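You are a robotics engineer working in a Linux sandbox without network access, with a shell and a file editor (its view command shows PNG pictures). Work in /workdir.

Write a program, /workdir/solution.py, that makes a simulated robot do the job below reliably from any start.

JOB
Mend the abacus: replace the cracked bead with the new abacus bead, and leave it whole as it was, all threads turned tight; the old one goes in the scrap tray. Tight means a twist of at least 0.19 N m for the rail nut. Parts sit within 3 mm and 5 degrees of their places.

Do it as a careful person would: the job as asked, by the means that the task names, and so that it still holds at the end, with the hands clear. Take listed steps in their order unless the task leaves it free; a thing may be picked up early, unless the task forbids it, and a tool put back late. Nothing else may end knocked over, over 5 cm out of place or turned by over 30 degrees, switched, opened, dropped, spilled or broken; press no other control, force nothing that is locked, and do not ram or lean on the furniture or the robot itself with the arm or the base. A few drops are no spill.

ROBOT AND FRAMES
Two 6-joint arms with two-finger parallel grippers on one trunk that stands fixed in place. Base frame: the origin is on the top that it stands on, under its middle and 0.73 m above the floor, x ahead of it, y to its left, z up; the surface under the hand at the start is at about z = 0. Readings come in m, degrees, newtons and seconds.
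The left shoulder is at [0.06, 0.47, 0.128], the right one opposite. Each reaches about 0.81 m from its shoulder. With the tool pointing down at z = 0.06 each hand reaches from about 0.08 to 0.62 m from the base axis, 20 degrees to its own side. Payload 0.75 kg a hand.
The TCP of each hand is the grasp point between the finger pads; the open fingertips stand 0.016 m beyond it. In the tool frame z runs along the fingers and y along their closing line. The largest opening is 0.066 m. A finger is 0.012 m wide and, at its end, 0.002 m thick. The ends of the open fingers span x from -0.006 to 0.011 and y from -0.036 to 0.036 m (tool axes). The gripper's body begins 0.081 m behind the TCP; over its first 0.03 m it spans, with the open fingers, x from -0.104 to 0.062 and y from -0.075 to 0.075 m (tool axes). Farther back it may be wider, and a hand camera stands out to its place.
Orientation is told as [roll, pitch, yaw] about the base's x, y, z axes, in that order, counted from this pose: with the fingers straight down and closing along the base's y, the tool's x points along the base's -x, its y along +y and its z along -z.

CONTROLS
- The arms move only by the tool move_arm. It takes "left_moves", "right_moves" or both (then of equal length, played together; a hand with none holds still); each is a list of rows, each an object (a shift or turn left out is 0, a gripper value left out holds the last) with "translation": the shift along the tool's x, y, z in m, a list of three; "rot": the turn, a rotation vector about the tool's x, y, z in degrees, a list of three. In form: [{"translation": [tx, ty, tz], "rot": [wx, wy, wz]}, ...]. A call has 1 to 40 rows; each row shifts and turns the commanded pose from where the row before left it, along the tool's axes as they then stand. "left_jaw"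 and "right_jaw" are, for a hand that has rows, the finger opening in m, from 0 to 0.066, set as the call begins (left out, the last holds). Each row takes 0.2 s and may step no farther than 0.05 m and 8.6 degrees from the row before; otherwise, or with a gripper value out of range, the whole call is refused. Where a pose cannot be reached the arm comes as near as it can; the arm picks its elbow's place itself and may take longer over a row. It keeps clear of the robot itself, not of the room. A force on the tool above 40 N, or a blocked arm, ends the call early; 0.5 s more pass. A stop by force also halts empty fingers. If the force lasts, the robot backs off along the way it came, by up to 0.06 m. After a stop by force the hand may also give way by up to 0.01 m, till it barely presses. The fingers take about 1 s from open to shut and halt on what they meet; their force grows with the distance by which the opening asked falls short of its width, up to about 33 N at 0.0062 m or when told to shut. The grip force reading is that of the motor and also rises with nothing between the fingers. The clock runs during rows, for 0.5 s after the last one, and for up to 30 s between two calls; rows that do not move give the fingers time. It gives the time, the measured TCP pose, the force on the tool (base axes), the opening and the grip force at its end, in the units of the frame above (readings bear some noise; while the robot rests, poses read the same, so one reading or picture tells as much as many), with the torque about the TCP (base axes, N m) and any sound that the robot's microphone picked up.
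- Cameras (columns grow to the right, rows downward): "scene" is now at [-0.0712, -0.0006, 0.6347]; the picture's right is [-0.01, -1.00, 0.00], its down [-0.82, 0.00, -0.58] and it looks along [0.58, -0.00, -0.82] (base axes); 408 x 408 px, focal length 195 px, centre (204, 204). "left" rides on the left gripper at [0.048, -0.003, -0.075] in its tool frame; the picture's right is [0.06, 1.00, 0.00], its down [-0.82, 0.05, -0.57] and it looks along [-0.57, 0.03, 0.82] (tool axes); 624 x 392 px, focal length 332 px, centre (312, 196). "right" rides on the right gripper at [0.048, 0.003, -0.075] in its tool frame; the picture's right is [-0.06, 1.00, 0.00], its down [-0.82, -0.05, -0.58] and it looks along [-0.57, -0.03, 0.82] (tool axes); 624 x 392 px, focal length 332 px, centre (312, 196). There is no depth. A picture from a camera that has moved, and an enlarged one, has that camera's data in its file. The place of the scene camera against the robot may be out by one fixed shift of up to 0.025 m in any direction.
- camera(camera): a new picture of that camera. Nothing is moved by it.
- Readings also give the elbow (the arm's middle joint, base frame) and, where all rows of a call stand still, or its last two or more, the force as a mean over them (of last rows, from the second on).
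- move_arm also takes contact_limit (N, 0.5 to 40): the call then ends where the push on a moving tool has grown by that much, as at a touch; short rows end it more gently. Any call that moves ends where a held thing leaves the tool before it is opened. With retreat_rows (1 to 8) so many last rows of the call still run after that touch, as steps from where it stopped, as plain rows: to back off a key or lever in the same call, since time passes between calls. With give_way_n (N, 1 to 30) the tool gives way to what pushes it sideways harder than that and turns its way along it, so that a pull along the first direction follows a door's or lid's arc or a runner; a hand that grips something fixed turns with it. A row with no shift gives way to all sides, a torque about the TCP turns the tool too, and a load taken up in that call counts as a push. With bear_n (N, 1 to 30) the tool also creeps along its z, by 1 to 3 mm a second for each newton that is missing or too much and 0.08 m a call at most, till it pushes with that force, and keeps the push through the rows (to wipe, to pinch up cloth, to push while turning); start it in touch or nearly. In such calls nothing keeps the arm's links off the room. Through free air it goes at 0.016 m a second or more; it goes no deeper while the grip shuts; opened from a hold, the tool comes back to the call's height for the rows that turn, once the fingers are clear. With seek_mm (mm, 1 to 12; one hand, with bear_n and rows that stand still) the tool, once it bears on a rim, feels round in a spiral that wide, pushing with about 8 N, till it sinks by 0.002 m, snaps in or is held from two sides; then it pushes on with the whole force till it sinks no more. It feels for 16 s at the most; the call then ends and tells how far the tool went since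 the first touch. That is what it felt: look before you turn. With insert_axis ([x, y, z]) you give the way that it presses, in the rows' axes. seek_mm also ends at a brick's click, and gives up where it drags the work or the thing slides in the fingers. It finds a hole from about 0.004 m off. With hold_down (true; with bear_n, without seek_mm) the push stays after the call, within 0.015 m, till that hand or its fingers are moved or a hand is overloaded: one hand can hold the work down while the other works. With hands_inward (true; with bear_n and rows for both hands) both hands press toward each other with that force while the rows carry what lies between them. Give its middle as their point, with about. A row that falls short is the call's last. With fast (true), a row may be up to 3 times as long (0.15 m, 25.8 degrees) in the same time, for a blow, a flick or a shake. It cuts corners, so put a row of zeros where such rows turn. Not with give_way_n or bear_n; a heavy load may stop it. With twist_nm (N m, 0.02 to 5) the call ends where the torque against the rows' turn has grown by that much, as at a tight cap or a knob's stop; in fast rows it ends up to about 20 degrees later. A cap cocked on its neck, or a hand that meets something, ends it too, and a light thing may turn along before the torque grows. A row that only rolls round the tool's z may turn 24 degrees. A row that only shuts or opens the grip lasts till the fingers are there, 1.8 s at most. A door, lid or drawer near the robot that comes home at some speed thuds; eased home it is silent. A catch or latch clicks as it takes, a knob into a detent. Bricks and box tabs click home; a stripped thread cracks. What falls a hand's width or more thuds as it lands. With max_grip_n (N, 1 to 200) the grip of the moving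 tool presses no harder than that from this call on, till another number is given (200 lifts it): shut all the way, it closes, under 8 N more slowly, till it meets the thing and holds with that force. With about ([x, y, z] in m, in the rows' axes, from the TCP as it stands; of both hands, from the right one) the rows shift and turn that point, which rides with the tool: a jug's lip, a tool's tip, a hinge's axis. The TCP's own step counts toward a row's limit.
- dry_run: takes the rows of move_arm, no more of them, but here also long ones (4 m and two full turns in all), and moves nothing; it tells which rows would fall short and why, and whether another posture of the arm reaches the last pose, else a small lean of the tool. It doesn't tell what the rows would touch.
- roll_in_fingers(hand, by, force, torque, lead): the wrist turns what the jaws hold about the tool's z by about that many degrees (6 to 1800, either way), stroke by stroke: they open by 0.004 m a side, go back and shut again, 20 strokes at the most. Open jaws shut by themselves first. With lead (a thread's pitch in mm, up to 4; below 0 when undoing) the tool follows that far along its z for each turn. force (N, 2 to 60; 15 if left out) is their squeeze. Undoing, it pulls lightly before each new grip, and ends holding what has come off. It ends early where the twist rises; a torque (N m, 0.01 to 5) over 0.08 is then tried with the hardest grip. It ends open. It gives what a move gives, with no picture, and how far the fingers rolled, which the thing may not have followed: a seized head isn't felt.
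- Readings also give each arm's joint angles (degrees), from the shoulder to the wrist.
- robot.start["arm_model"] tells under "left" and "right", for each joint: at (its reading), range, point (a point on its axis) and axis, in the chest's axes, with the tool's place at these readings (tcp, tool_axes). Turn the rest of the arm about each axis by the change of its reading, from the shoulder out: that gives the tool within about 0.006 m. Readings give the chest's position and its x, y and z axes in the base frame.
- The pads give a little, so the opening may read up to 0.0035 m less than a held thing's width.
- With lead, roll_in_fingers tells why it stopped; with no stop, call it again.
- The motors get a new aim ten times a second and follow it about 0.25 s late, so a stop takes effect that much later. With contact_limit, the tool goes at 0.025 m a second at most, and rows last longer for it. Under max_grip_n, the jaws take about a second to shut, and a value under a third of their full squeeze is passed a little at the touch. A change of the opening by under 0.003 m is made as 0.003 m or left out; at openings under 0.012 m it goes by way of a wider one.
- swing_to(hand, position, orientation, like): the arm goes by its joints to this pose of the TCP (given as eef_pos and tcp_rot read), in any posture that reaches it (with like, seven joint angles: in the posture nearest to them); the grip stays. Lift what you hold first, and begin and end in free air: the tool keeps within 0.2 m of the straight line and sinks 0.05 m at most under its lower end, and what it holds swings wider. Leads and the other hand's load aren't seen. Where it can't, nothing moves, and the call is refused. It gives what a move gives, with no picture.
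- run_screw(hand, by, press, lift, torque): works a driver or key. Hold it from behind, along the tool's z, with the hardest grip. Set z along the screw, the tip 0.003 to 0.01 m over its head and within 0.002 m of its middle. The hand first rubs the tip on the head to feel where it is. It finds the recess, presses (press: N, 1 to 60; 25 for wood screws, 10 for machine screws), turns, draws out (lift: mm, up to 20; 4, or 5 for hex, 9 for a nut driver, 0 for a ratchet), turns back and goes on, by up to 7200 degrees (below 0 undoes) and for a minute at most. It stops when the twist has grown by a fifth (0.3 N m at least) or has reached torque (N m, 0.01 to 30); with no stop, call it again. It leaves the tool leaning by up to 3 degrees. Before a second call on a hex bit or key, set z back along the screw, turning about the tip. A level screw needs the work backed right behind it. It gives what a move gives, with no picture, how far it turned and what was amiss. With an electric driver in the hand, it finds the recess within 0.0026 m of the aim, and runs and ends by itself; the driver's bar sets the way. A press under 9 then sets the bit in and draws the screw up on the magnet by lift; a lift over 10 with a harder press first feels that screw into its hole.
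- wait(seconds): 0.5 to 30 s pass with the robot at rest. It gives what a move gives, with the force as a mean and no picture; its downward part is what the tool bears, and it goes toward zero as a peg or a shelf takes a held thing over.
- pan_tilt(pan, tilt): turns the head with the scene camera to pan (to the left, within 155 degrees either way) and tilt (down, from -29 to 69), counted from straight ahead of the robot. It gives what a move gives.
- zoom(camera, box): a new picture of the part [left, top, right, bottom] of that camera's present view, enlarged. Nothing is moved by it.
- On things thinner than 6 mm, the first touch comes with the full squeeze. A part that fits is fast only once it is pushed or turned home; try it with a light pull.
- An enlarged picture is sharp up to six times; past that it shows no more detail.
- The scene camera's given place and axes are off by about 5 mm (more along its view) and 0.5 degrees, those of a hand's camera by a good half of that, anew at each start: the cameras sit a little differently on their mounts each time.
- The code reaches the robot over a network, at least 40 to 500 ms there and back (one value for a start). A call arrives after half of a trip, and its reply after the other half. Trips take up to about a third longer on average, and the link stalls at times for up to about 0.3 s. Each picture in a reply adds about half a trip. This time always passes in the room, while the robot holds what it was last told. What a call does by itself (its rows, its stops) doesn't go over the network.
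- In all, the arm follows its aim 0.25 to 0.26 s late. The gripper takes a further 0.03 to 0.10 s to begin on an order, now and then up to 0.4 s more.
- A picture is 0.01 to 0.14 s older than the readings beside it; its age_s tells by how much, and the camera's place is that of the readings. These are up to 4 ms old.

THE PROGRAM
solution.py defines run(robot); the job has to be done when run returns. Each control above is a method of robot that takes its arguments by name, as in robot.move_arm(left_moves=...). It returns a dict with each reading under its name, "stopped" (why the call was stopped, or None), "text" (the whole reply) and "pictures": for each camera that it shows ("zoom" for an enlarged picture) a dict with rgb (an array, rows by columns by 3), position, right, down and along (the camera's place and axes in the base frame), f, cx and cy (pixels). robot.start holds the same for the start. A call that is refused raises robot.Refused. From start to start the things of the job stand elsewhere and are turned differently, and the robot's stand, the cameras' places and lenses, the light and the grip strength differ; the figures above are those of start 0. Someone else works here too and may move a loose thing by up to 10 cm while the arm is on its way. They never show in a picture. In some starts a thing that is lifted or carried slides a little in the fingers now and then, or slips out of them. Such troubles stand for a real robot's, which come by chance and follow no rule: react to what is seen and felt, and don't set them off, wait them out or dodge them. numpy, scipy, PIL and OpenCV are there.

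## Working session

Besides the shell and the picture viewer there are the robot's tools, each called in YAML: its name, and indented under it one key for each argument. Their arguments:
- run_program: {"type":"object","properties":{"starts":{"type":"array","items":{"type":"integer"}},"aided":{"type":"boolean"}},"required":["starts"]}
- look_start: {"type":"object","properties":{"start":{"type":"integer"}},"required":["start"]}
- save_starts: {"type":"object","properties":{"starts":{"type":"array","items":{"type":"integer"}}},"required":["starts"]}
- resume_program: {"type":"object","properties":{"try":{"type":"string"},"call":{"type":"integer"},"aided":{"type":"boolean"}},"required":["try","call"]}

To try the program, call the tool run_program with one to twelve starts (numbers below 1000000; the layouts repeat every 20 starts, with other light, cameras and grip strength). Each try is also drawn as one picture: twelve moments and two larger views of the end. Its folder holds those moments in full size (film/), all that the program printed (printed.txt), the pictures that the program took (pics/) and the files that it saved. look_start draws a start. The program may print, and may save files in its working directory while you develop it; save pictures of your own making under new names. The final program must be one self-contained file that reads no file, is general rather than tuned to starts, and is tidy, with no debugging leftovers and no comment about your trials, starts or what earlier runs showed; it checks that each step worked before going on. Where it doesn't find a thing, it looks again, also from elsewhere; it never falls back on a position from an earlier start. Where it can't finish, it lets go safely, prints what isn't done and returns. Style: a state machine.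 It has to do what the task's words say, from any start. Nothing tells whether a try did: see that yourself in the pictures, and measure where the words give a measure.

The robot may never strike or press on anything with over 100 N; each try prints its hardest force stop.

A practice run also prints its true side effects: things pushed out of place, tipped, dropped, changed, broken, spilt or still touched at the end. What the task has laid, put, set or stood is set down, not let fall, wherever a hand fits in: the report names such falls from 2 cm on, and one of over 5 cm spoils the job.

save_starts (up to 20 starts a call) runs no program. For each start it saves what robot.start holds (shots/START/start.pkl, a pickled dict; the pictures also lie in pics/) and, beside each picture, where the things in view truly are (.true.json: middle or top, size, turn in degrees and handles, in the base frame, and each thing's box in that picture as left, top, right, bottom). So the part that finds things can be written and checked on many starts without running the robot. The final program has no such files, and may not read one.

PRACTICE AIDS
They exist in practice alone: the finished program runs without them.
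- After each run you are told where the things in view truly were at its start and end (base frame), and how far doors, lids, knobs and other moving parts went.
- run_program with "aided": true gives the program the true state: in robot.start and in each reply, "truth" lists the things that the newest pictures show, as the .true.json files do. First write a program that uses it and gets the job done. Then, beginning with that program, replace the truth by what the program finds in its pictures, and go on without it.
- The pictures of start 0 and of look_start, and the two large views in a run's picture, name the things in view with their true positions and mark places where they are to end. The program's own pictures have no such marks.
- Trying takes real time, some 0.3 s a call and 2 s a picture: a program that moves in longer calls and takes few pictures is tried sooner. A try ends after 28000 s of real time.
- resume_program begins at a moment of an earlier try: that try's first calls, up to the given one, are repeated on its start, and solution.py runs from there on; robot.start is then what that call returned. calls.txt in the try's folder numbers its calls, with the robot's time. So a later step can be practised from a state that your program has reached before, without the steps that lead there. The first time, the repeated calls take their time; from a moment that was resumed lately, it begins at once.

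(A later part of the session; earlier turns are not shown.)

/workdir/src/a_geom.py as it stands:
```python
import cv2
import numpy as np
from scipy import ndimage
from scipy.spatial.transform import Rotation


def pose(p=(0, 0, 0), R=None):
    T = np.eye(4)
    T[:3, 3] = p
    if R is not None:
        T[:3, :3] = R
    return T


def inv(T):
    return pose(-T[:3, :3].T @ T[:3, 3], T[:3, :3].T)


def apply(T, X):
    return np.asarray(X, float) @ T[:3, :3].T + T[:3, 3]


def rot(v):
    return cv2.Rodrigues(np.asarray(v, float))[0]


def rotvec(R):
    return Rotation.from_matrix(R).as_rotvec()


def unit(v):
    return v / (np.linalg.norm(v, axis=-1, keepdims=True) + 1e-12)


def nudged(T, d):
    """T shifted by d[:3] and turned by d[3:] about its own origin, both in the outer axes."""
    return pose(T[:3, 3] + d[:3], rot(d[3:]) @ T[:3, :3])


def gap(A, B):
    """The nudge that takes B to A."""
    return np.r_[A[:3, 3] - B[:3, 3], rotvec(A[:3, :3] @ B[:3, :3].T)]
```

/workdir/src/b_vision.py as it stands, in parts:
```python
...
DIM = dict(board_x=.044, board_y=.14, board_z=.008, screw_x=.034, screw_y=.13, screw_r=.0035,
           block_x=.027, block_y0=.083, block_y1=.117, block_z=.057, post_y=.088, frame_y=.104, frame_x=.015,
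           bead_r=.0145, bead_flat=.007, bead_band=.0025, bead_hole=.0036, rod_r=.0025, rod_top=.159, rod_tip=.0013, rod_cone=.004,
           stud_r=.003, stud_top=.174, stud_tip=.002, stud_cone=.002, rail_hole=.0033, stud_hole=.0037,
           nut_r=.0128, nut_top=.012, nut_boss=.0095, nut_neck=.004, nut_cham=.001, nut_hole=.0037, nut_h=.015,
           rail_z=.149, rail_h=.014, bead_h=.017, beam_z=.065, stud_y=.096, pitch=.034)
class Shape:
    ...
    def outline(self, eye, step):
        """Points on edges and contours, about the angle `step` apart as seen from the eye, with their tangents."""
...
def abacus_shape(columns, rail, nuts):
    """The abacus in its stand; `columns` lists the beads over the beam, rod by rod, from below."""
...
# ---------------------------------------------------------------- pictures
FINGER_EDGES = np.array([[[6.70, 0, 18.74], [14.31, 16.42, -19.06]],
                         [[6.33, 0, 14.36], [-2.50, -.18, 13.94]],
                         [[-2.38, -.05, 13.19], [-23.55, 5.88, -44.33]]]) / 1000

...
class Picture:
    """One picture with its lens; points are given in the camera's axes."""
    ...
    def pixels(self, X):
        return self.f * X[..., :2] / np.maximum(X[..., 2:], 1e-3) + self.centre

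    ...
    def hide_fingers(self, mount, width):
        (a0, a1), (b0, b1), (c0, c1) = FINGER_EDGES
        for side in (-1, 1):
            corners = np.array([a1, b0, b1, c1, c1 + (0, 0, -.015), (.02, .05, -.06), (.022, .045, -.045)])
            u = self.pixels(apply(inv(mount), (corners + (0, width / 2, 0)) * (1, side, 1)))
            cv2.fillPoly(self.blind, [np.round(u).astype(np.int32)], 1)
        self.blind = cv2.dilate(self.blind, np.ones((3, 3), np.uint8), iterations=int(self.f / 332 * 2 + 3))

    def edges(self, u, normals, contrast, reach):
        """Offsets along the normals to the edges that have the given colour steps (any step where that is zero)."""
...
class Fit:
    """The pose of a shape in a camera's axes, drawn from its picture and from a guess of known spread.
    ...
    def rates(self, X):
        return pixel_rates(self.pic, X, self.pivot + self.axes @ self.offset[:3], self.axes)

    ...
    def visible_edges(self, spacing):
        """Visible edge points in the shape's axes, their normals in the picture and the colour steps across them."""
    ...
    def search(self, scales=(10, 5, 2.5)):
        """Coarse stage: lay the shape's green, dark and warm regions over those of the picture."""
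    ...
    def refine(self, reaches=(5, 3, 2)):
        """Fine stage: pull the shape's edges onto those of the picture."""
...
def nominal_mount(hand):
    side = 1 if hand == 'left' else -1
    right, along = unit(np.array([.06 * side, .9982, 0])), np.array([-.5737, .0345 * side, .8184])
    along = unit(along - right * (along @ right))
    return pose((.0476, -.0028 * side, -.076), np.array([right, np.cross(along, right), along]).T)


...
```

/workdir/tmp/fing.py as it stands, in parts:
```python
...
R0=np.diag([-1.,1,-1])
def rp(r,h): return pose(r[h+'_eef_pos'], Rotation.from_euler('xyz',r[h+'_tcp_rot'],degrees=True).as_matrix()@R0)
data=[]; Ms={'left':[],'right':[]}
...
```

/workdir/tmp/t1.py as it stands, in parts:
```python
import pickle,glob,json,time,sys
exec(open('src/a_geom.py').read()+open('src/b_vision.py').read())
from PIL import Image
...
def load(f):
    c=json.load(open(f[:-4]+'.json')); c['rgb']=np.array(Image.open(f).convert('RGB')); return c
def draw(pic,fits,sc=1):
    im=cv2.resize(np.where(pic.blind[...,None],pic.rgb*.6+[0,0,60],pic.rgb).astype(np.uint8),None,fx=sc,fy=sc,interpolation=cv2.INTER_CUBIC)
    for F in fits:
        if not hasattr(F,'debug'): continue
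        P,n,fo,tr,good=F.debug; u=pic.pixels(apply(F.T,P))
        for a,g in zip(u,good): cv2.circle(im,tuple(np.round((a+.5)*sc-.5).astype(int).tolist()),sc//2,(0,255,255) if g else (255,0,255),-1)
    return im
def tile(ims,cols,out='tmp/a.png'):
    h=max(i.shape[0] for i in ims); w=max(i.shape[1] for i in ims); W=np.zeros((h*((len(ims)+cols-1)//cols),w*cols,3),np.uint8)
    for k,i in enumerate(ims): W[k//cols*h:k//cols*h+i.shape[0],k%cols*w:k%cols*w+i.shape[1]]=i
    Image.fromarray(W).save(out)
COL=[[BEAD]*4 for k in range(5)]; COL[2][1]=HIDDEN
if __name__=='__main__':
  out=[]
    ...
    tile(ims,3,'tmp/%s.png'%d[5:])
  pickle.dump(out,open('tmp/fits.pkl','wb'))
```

View /workdir/tmp/004_start0.png

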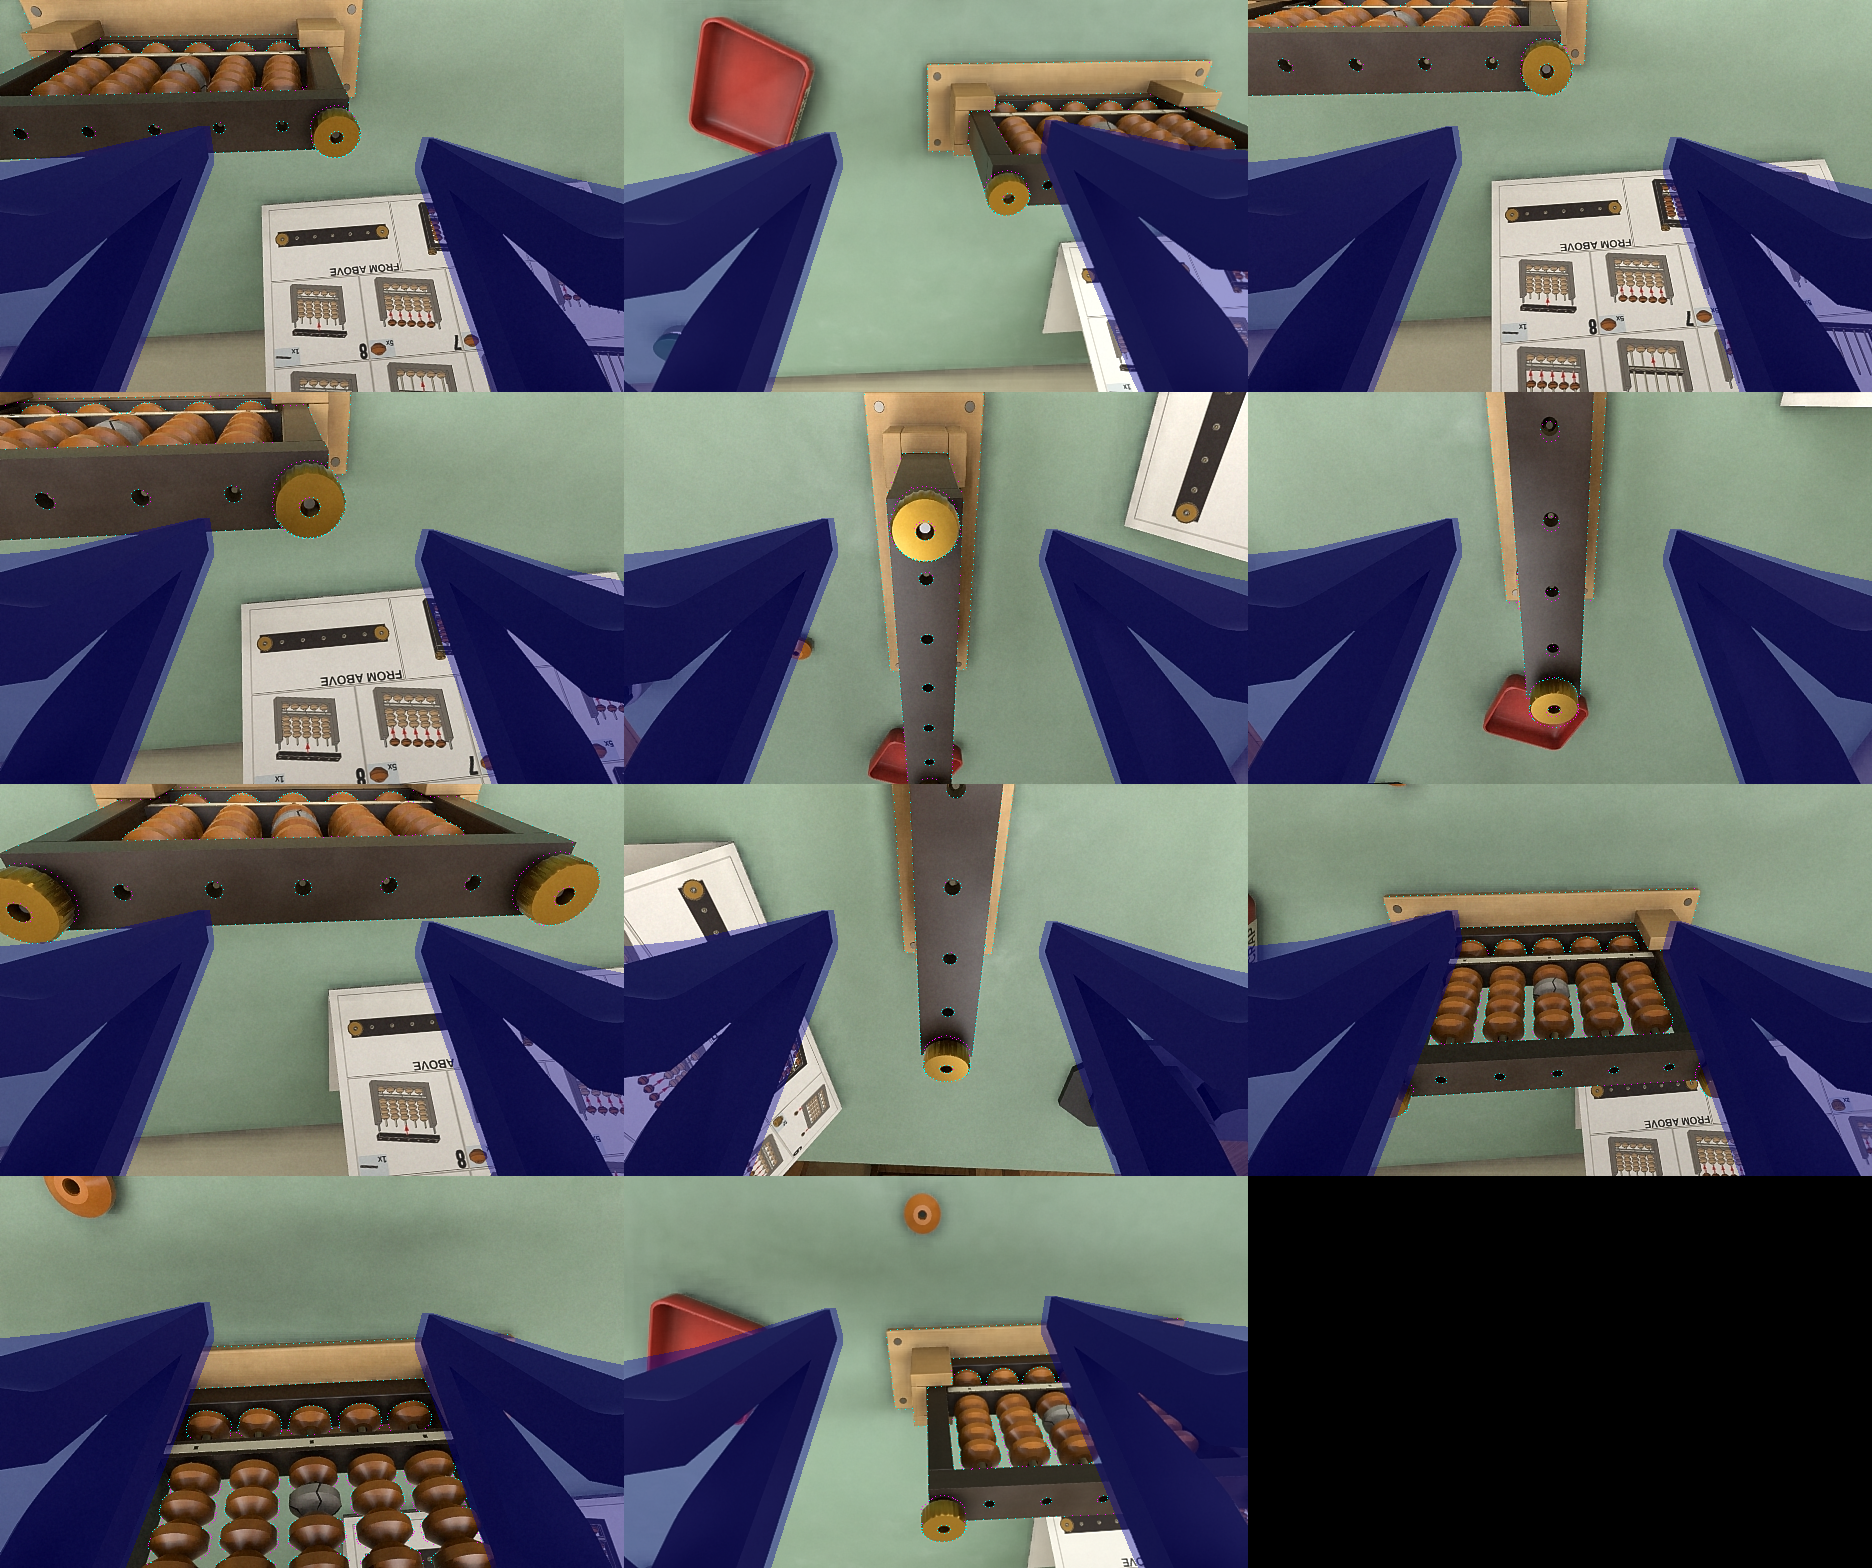

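```bash
cd /workdir; cat > tmp/dims.py <<'E'
exec(open('tmp/t1.py').read().split("if __name__")[0])
from scipy.spatial import cKDTree
def adjust(items,free,iters=4,sig=.001):
    # items: [pic, shapefn, T]
    D0=dict(DIM)
    for it in range(iters):
        H=np.eye(len(free))/sig**2; b=-np.array([DIM[k]-D0[k] for k in free])/sig**2; sh=[]
        for item in items:
            pic,fn,T=item[:3]; oth=item[3] if len(item)>3 else ()
            F=Fit(pic,fn(),T,[.005]*3+[.05]*3,others=oth,creases=True).refine((4,3) if pic.f<500 else (10,6,3)); item[2]=F.T; sh.append(F.share)
            P,n,found,trust,good=F.debug
            # recompute structure at final pose
            eye=inv(F.T)[:3,3]; P,n,con=F.visible_edges(4); u=pic.pixels(apply(F.T,P)); reach=3 if pic.f<500 else 8
            miss,st=pic.edges(u,n,con,reach); w=np.clip((st-2)/8,0,1)/(1+(miss/(.3*reach))**2)
            P0,_=F.shape.outline(eye,4/pic.f); idx=cKDTree(P0).query(P)[1]; Jd=np.zeros((len(P),len(free)))
            for j,k in enumerate(free):
                for e in (1e-8,-1e-8):
                    DIM[k]+=e; P1,_=fn().outline(eye,4/pic.f); DIM[k]-=e
                    if len(P1)==len(P0):
                        Jd[:,j]=np.clip(((pic.pixels(apply(F.T,P1[idx]))-u)*n).sum(1)/e,-3e4,3e4); break
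            Jp=(F.rates(apply(F.T,P))*n[...,None]).sum(1)
            A=(Jp.T*w)@Jp+np.eye(6)*1e-3; Bm=(Jp.T*w)@Jd; K=np.linalg.solve(A,Bm)
            H+=(Jd.T*w)@Jd-Bm.T@K; b+=(Jd.T*w)@miss-K.T@((Jp.T*w)@miss); item[4:]=[F] if len(item)>3 else []
        d=np.linalg.solve(H,b)
        for k,v in zip(free,d): DIM[k]+=v
        print(it,np.mean(sh))
    sd=np.sqrt(np.diag(np.linalg.inv(H)))
    print({k:(round(float(DIM[k])*1000,2),round(float(s)*1000,2)) for k,s in zip(free,sd)})
if __name__=='__main__':
    items=[]
    fn=lambda:abacus_shape(COL,True,(-1,1))
    for f,h,M,T,sh,cnt,A in pickle.load(open('tmp/fits.pkl','rb')):
        if cnt>170:
            pic=Picture(load(f)); pic.hide_fingers(M,.066); items.append([pic,fn,T])
            if f.endswith('005_start0/pics/027_left.png'):
                for z in ('029','030'):
                    p2=Picture(load(f.replace('027_left',z+'_zoom')),pic.table); p2.hide_fingers(M,.066); items.append([p2,fn,T])
            if f.endswith('005_start0/pics/000_left.png'):
                for z in ('002','003'):
                    p2=Picture(load('runs/002_start0/pics/'+z+'_zoom.png'),pic.table); p2.hide_fingers(M,.066); items.append([p2,fn,T@np.eye(4)]); items[-1][2]=inv(p2.told)@pic.told@T
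    free='board_x board_y board_z block_x block_y0 block_y1 block_z post_y frame_y frame_x bead_r bead_flat bead_band rod_r rail_hole nut_r nut_top nut_boss nut_neck nut_cham nut_hole nut_h rail_z beam_z'.split()
    adjust(items,free)
    ims=[]
    for it in items:
        if it[0].f>500: ims.append(draw(it[0],[Fit(it[0],fn(),it[2],[.005]*3+[.05]*3,creases=True).refine((3,))]))
    tile(ims,2)
E
time python3 tmp/dims.py
```

```text
0 0.733507348528321
1 0.7955818918559577
2 0.8156194289842994
3 0.8157470433265986
{'board_x': (44.76, 0.03), 'board_y': (139.53, 0.06), 'board_z': (7.58, 0.07), 'block_x': (27.19, 0.03), 'block_y0': (82.13, 0.04), 'block_y1': (116.8, 0.05), 'block_z': (57.17, 0.08), 'post_y': (88.03, 0.03), 'frame_y': (103.85, 0.02), 'frame_x': (14.92, 0.01), 'bead_r': (14.03, 0.01), 'bead_flat': (6.76, 0.03), 'bead_band': (2.4, 0.01), 'rod_r': (2.45, 0.07), 'rail_hole': (2.96, 0.01), 'nut_r': (12.3, 0.01), 'nut_top': (11.88, 0.01), 'nut_boss': (6.78, 0.09), 'nut_neck': (5.45, 0.04), 'nut_cham': (0.63, 0.03), 'nut_hole': (3.33, 0.01), 'nut_h': (14.97, 0.02), 'rail_z': (149.05, 0.08), 'beam_z': (65.05, 0.07)}
real	1m11.874s
user	1m9.304s
sys	0m2.739s
```

View /workdir/tmp/a.png

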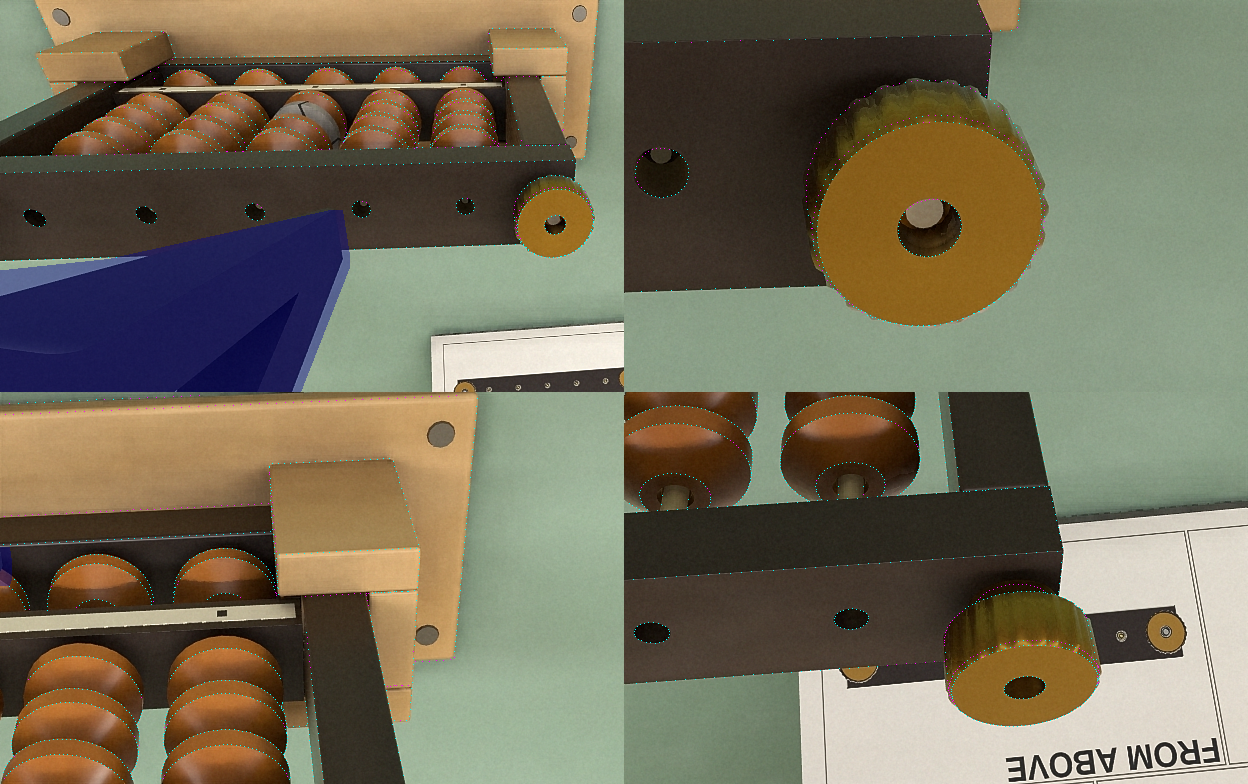

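```bash
cd /workdir; python3 - <<'E'
import re
s=open('src/b_vision.py').read()
new=dict(board_x=.0448,board_y=.1396,board_z=.0077,block_x=.0272,block_y0=.0821,block_y1=.1168,block_z=.057,frame_y=.1039,frame_x=.01495,bead_r=.014,bead_flat=.0068,bead_band=.0024,rail_hole=.003,nut_r=.0124,nut_top=.0119,nut_boss=.009,nut_neck=.005,nut_cham=.0006,nut_hole=.0033,bead_hole=.0033,stud_hole=.0035)
for k,v in new.items(): s=re.sub(r'\b%s=[.\d]+'%k,'%s=%s'%(k,str(v).lstrip('0')),s,1)
open('src/b_vision.py','w').write(s)
E
python3 tmp/t1.py 004_start0 005_start0 004_start4 004_start3 >/dev/null; cat > tmp/err.py <<'E'
exec(open('tmp/t1.py').read().split("if __name__")[0])
from scipy.optimize import least_squares
J=[0,1,3,4,5,6]
class Kin:
    def __init__(s,st,h):
        m=st['arm_model'][h]; ch=np.array(st['chest position'])
        s.ax=unit(np.array(m['axis'])[J]); s.pt=np.array(m['point'])[J]+ch; s.q0=np.radians(m['at'])[J]; U,_,V=np.linalg.svd(np.array(m['tool_axes']).T); s.T=pose(m['tcp']+ch,U@V)
    def fk(s,q,jac=False):
        T=np.eye(4); A=[];P=[]
        for a,p,d in zip(s.ax,s.pt,q-s.q0):
            A.append(T[:3,:3]@a); P.append(apply(T,p)); R=rot(a*d); T=T@pose(p-R@p,R)
        T=T@s.T
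        return (T,np.c_[np.cross(A,T[:3,3]-P),A].T,np.array(A),np.array(P)) if jac else T
    def ik(s,T,q):
        for i in range(30):
            A,Jm,_,_=s.fk(q,True); q=q+np.clip(np.linalg.solve(Jm.T@Jm+1e-6*np.eye(6),Jm.T@gap(T,A)),-.3,.3)
        return q
if __name__=='__main__':
  fits=pickle.load(open('tmp/fits.pkl','rb'))
  for s in (0,4,3):
    st=pickle.load(open(f'shots/{s}/start.pkl','rb')); K=Kin(st,'left'); D=[]
    for f,h,M,T,sh,cnt,A in fits:
        if f'start{s}/' in f and h=='left' and cnt>130:
            tool=Picture(load(f)).told@inv(nominal_mount(h)); D.append((f,K.ik(tool,K.q0),A@inv(T)@inv(M)))
    def res(x,show=False):
        r=[]
        for f,q,T in D:
            _,_,A,P=K.fk(q,True); reach=[np.cross(P[4]-P[k],[0,0,-1])@A[k] for k in (1,2)]
            e=gap(T,K.fk(q+x[:6]+np.r_[0,x[15]*reach[0],x[16]*reach[1],0,0,0])@nudged(np.eye(4),x[6:12])); e[:3]-=x[12:15]; r.append(e/([.0005]*3+[.003]*3))
            if show: print('  ',f[-13:],np.degrees(q).round(),e[:3]*1000,np.degrees(e[3:]))
        return np.r_[np.ravel(r),x[:6]/.06,x[6:9]/.002,x[9:12]/.005,x[12:15]/.0005,x[15:]/.05]
    x=least_squares(res,np.zeros(17),x_scale=1e-3).x
    print(s,'joint',np.degrees(x[:6]),'tool',x[6:9]*1000,np.degrees(x[9:12]),'base',x[12:15]*1000,np.degrees(x[15:])); res(x,True)
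E
python3 tmp/err.py
```

```text
0 joint [ 1.28  0.16  2.09 -4.22 -0.47 -2.05] tool [ 0.69 -0.63 -4.15] [ 0.06 -0.    0.01] base [-0.21 -1.68 -0.36] [ 0.61 -4.77]
   /000_left.png [50.  6. 77.  0. 99. 50.] [-0.25  0.01 -0.22] [0.05 0.01 0.01]
   /004_left.png [ 45.   7.  72.   0. 102.  45.] [-0.77 -0.01 -0.14] [ 0.03 -0.09 -0.02]
   /006_left.png [45.  7. 83.  0. 91. 45.] [ 0.2  -0.33  0.05] [ 0.02 -0.08 -0.03]
   /009_left.png [ 45.   7.  83.  -0.  91. -45.] [ 0.72 -1.14 -0.09] [0.11 0.09 0.04]
   /011_left.png [ 53.  22.  62.  -0.  98. -37.] [ 0.38 -0.35  0.07] [-0.11  0.1   0.08]
   /014_left.png [53. 22. 62.  0. 98. 53.] [-0.27  0.13 -0.02] [-0.04 -0.07 -0.  ]
   /017_left.png [ 53.  22.  62.   0.  97. 143.] [-0.88 -0.49 -0.12] [ 0.27 -0.16 -0.03]
   /021_left.png [67. 10. 80.  0. 92. 67.] [0.48 0.36 0.05] [-0.03  0.09 -0.09]
   /023_left.png [67. 12. 96.  0. 73. 67.] [ 1.58 -1.66  0.35] [-0.07  0.21  0.01]
   /000_left.png [50.  6. 77.  0. 99. 50.] [-0.24  0.02 -0.23] [0.04 0.01 0.  ]
   /027_left.png [ 59.  -3. 100.   0.  84.  59.] [ 1.14  0.5  -0.16] [-0.04  0.25 -0.63]
   /033_left.png [ 42. -30. 142.   4.  49. -10.] [-2.72 -0.24 -1.49] [-0.19 -0.45  0.78]
   /035_left.png [ 37. -14. 102.   0.  93. -33.] [-0.5   0.69  0.87] [0.19 0.02 0.11]
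   /037_left.png [ 36.  -3.  96.   0.  88. -54.] [0.87 0.19 0.91] [0.14 0.06 0.02]
   /040_left.png [ 54.   8.  71.   0. 102.  54.] [ 0.05  0.64 -0.19] [-0.02  0.05 -0.12]
4 joint [ 1.58  1.39 -0.38 -4.31 -0.17 -0.53] tool [ 0.85 -0.06 -1.85] [ 0.1  -0.03  0.  ] base [ 0.04 -0.1   0.11] [-1.04 -0.45]
   /000_left.png [ 61.  28.  40.   0. 114.  61.] [-0.11 -0.51  0.31] [0.26 0.12 0.06]
   /004_left.png [ 59.  20.  55.   0. 107.  59.] [0.45 0.23 0.01] [-0.09  0.36 -0.05]
   /006_left.png [59. 18. 70.  0. 95. 59.] [-0.27 -0.01  0.1 ] [-0.06 -0.17 -0.16]
   /009_left.png [ 59.  17.  70.  -0.  95. -31.] [-0.08 -0.04 -0.31] [-0.12 -0.08  0.  ]
   /011_left.png [ 64.  42.  27.  -0. 112. -26.] [0.21 0.24 0.13] [-0.02  0.06  0.09]
   /014_left.png [ 64.  43.  27.   0. 112.  63.] [ 0.01 -0.04 -0.11] [-0.04 -0.11  0.05]
   /017_left.png [ 64.  43.  27.  -0. 112. 154.] [-0.18  0.03 -0.01] [ 0.07 -0.13  0.01]
3 joint [-1.34 -1.24  0.74  4.77 -0.64 -5.23] tool [0.78 0.38 0.26] [ 0.21 -0.12  0.04] base [ 0.11  0.78 -0.07] [ 1.39 -0.18]
   /004_left.png [ 60. -18.  99.   0.  99.  60.] [ 0.21 -0.21 -0.18] [ 0.06  0.07 -0.06]
   /006_left.png [ 60. -18. 110.   0.  89.  60.] [ 0.26 -0.24  0.19] [ 0.05  0.1  -0.01]
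   /009_left.png [ 60. -19. 111.  -0.  89. -30.] [-0.1   0.18  0.2 ] [-0.07  0.04  0.03]
   /011_left.png [ 68.  -3.  95.  -0.  89. -22.] [-0.43  0.29 -0.26] [-0.13 -0.02  0.04]
   /015_left.png [68. -2. 95.  0. 89. 68.] [-0.36 -0.23 -0.01] [-0.05 -0.05 -0.05]
   /017_left.png [ 68.  -2.  95.   0.  89. 158.] [-0.02 -0.2  -0.  ] [ 0.02 -0.01 -0.02]
   /025_left.png [ 40. -31. 105.   0. 106.  40.] [ 0.55  1.19 -0.01] [-0.1   0.08  0.05]<stdin>:4: DeprecationWarning: 'count' is passed as positional argument
```

```bash
cd /workdir
python3 - <<'E'
s=open('/workdir/src/b_vision.py').read()
s=s.replace("""[[[6.70, 0, 18.74], [14.31, 16.42, -19.06]],
                         [[6.33, 0, 14.36], [-2.50, -.18, 13.94]],
                         [[-2.38, -.05, 13.19], [-23.55, 5.88, -44.33]]]""","""[[[7.50, 0, 18.74], [15.11, 16.42, -19.06]],
                         [[7.13, 0, 14.36], [-1.70, -.18, 13.94]],
                         [[-1.58, -.05, 13.19], [-22.75, 5.88, -44.33]]]""")
open('/workdir/src/b_vision.py','w').write(s)
E
cat src/a_geom.py > solution.py; sed -n '/^J=/,/^if __name__/p' tmp/err.py | head -n -1 >> solution.py; cat >> solution.py <<'E'
import pickle
R0=np.diag([-1.,1,-1])
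def run(robot):
    LOG=[]; rng=np.random.default_rng(int(robot.start['left_eef_pos'][0]*1e4))
    B=[t['centre'] for t in robot.start['truth'] if t['name']=='abacus beam'][0]
    X,Y=B[:2]
    K={h:Kin(robot.start,h) for h in ('left','right')}; qc={}
    def sw(h,p,yaw):
        r=robot.swing_to(hand=h,position=p,orientation=[0,0,yaw]); q=np.radians(r[h+'_joint angles'])[J]
        qc[h]=K[h].ik(pose(p,rot([0,0,np.radians(yaw)])@R0),q)
    def row(h,q):
        D=inv(K[h].fk(qc[h]))@K[h].fk(q); qc[h]=q
        return {'translation':D[:3,3].tolist(),'rot':np.degrees(rotvec(D[:3,:3])).tolist()}
    sw('right',[0.2,-0.33,0.28],0)
    for pl,pr in (([X,Y+.096,.24],[.25,-.3,.1]),([X,Y+.02,.24],[.42,-.25,.12])):
        sw('left',pl,-90); sw('right',pr,0); q0=dict(qc)
        for i in range(55):
            amp=rng.choice([.5,1,1.6])
            new={h:q0[h]+np.radians(rng.uniform(-1,1,6)*[.8,1.1,1.1,.8,1,1.5]*amp) for h in K}
            n=rng.choice([1,1,3]); old=dict(qc)
            rows={h+'_moves':[row(h,old[h]+(new[h]-old[h])*(k+1)/n) for k in range(n)] for h in K}
            r=robot.move_arm(**rows); LOG.append(('move',n,dict(qc),{k:v for k,v in r.items() if k not in('truth','text')}))
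            if i%5==0:
                r=robot.wait(seconds=1); LOG.append(('wait',0,dict(qc),{k:v for k,v in r.items() if k not in('truth','text')}))
            if i>=45:
                r=robot.camera(camera='left'); LOG.append(('cam',0,dict(qc),None))
    pickle.dump((B,LOG,robot.start['arm_model']),open('log.pkl','wb'))
E
```

```text
(no output)
```

run_program:
  starts: [0,3,13]
  aided: true

```text
start 0: the program ran to its end; ended at 162 s after 157 calls; force stops 0; side effects: none; picture: runs/006_start0/film.png
truly, at the start (base frame, m): abacus bead middle [0.338, 0.168, 0.033], turned -90.0 degrees; abacus bead middle [0.338, 0.134, 0.033], turned -90.0 degrees; abacus bead middle [0.338, 0.1, 0.033], turned -90.0 degrees; abacus bead middle [0.338, 0.066, 0.033], turned -90.0 degrees; abacus bead middle [0.338, 0.032, 0.033], turned -90.0 degrees; abacus beam middle [0.338, 0.1, 0.059], turned -90.0 degrees; abacus bead middle [0.338, 0.168, 0.074], turned -90.0 degrees; abacus bead middle [0.338, 0.168, 0.091], turned -90.0 degrees; abacus bead middle [0.338, 0.168, 0.108], turned -90.0 degrees; abacus bead middle [0.338, 0.168, 0.125], turned -90.0 degrees; abacus bead middle [0.338, 0.134, 0.074], turned -90.0 degrees; abacus bead middle [0.338, 0.134, 0.091], turned -90.0 degrees; abacus bead middle [0.338, 0.134, 0.108], turned -90.0 degrees; abacus bead middle [0.338, 0.134, 0.125], turned -90.0 degrees; abacus bead middle [0.338, 0.1, 0.074], turned -90.0 degrees; abacus bead middle [0.196, -0.002, 0.009], turned 164.0 degrees
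truly, at the end (base frame, m): abacus beam middle [0.338, 0.1, 0.059], turned -90.0 degrees; abacus bead middle [0.338, 0.168, 0.125], turned -90.0 degrees; abacus bead middle [0.338, 0.134, 0.125], turned -90.0 degrees; abacus bead middle [0.196, -0.002, 0.009], turned 164.0 degrees; abacus bead middle [0.338, 0.1, 0.125], turned -90.0 degrees; abacus bead middle [0.338, 0.066, 0.125], turned -90.0 degrees; abacus bead middle [0.338, 0.032, 0.125], turned -90.0 degrees; abacus rail middle [0.338, 0.1, 0.156], turned -90.0 degrees; rail nut middle [0.338, 0.196, 0.17], turned -90.0 degrees; rail nut middle [0.338, 0.004, 0.17], turned -90.0 degrees; soroban scrap top [0.317, -0.206, 0.004], turned 153.0 degrees; scrap tray middle [0.317, -0.206, 0.013], turned 153.0 degrees; abacus frame middle [0.338, 0.1, 0.091], turned -90.0 degrees; polish tin middle [0.688, -0.42, 0.013], turned -90.0 degrees; leaflet middle [0.607, 0.348, 0.133], turned -88.0 degrees

start 3: the program ran to its end; ended at 165 s after 157 calls; force stops 0; side effects: none; picture: runs/006_start3/film.png
truly, at the start (base frame, m): abacus beam middle [0.188, 0.15, 0.059], turned -90.0 degrees; abacus bead middle [0.264, 0.007, 0.009], turned 92.0 degrees; abacus rail middle [0.188, 0.15, 0.156], turned -90.0 degrees; rail nut middle [0.188, 0.246, 0.17], turned -90.0 degrees; rail nut middle [0.188, 0.054, 0.17], turned -90.0 degrees; soroban scrap top [0.255, -0.092, 0.004], turned 166.0 degrees; leaflet middle [0.51, 0.445, 0.133], turned -84.0 degrees; abacus frame middle [0.188, 0.15, 0.091], turned -90.0 degrees; polish tin middle [0.538, -0.37, 0.013], turned -90.0 degrees
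truly, at the end (base frame, m): abacus beam middle [0.188, 0.15, 0.059], turned -90.0 degrees; abacus bead middle [0.264, 0.007, 0.009], turned 92.0 degrees; abacus rail middle [0.188, 0.15, 0.156], turned -90.0 degrees; rail nut middle [0.188, 0.246, 0.17], turned -90.0 degrees; rail nut middle [0.188, 0.054, 0.17], turned -90.0 degrees; soroban scrap top [0.255, -0.092, 0.004], turned 166.0 degrees; abacus frame middle [0.188, 0.15, 0.091], turned -90.0 degrees; polish tin middle [0.538, -0.37, 0.013], turned -90.0 degrees; scrap tray middle [0.255, -0.092, 0.013], turned 166.0 degrees; leaflet middle [0.51, 0.445, 0.133], turned -84.0 degrees

start 13: the program ran to its end; ended at 149 s after 157 calls; force stops 0; side effects: none; picture: runs/006_start13/film.png
truly, at the start (base frame, m): abacus beam middle [0.288, 0.15, 0.059], turned -90.0 degrees; abacus bead middle [0.265, -0.086, 0.009], turned -96.0 degrees; abacus bead middle [0.288, 0.116, 0.125], turned -90.0 degrees; abacus rail middle [0.288, 0.15, 0.156], turned -90.0 degrees; rail nut middle [0.288, 0.246, 0.17], turned -90.0 degrees; rail nut middle [0.288, 0.054, 0.17], turned -90.0 degrees; soroban scrap top [0.367, -0.186, 0.004], turned -96.0 degrees; abacus frame middle [0.288, 0.15, 0.091], turned -90.0 degrees; leaflet middle [0.487, 0.451, 0.133], turned -80.0 degrees; scrap tray middle [0.367, -0.186, 0.013], turned -96.0 degrees
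truly, at the end (base frame, m): abacus beam middle [0.288, 0.15, 0.059], turned -90.0 degrees; abacus bead middle [0.265, -0.086, 0.009], turned -96.0 degrees; abacus bead middle [0.288, 0.116, 0.125], turned -90.0 degrees; abacus rail middle [0.288, 0.15, 0.156], turned -90.0 degrees; rail nut middle [0.288, 0.246, 0.17], turned -90.0 degrees; rail nut middle [0.288, 0.054, 0.17], turned -90.0 degrees; soroban scrap top [0.367, -0.186, 0.004], turned -96.0 degrees; scrap tray middle [0.367, -0.186, 0.013], turned -96.0 degrees; abacus frame middle [0.288, 0.15, 0.091], turned -90.0 degrees; polish tin middle [0.638, -0.37, 0.013], turned -90.0 degrees; leaflet middle [0.487, 0.451, 0.133], turned -80.0 degrees
```

```bash
cd /workdir; python3 -c "import matplotlib; print(matplotlib.__version__)"; cat > tmp/fr.py <<'E'
exec(open('tmp/err.py').read().split("if __name__=='__main__':\n  fits")[0])
R0=np.diag([-1.,1,-1])
def rp(r,h): return pose(r[h+'_eef_pos'], Rotation.from_euler('xyz',r[h+'_tcp_rot'],degrees=True).as_matrix()@R0)
D={}
for s in (0,3,13):
    st=pickle.load(open(f'shots/{s}/start.pkl','rb')); B,L,am=pickle.load(open(f'runs/006_start{s}/log.pkl','rb'))
    for h in ('left','right'):
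        K=Kin(st,h); rows=[]
        for kind,n,qc,r in L:
            if r is None: continue
            q=K.ik(rp(r,h),qc[h]); rows.append(np.r_[n,r['time_s'],np.degrees(qc[h]),np.degrees(q)])
        D[s,h]=np.array(rows)
pickle.dump(D,open('tmp/fr.pkl','wb'))
# panels: lag vs movement
W=np.full((6*260,6*330,3),255,np.uint8)
for i,(k,A) in enumerate(D.items()):
    for j in range(6):
        o=np.array([j*330+165,i*260+130]); cv2.line(W,(o[0]-150,o[1]),(o[0]+150,o[1]),(200,200,200)); cv2.line(W,(o[0],o[1]-120),(o[0],o[1]+120),(200,200,200))
        cv2.putText(W,f'{k} J{j+1}',(o[0]-150,o[1]-110),0,.4,(0,0,0))
        for t in range(1,len(A)):
            dq=A[t,8+j]-A[t-1,8+j]; lag=A[t,2+j]-A[t,8+j]
            if t==66: continue
            c=(0,160,0) if A[t,0]==0 else ((255,0,0) if t<66 else (0,0,255))
            cv2.circle(W,(int(o[0]+np.clip(dq,-2,2)*75),int(o[1]-lag*(60 if j in(1,2) else 130))),2,c,-1 if A[t,0]!=3 else 1)
Image.fromarray(W).save('tmp/a.png')
E
python3 tmp/fr.py
```

```text
Traceback (most recent call last):
  File "<string>", line 1, in <module>
    import matplotlib; print(matplotlib.__version__)
    ^^^^^^^^^^^^^^^^^
ModuleNotFoundError: No module named 'matplotlib'
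```

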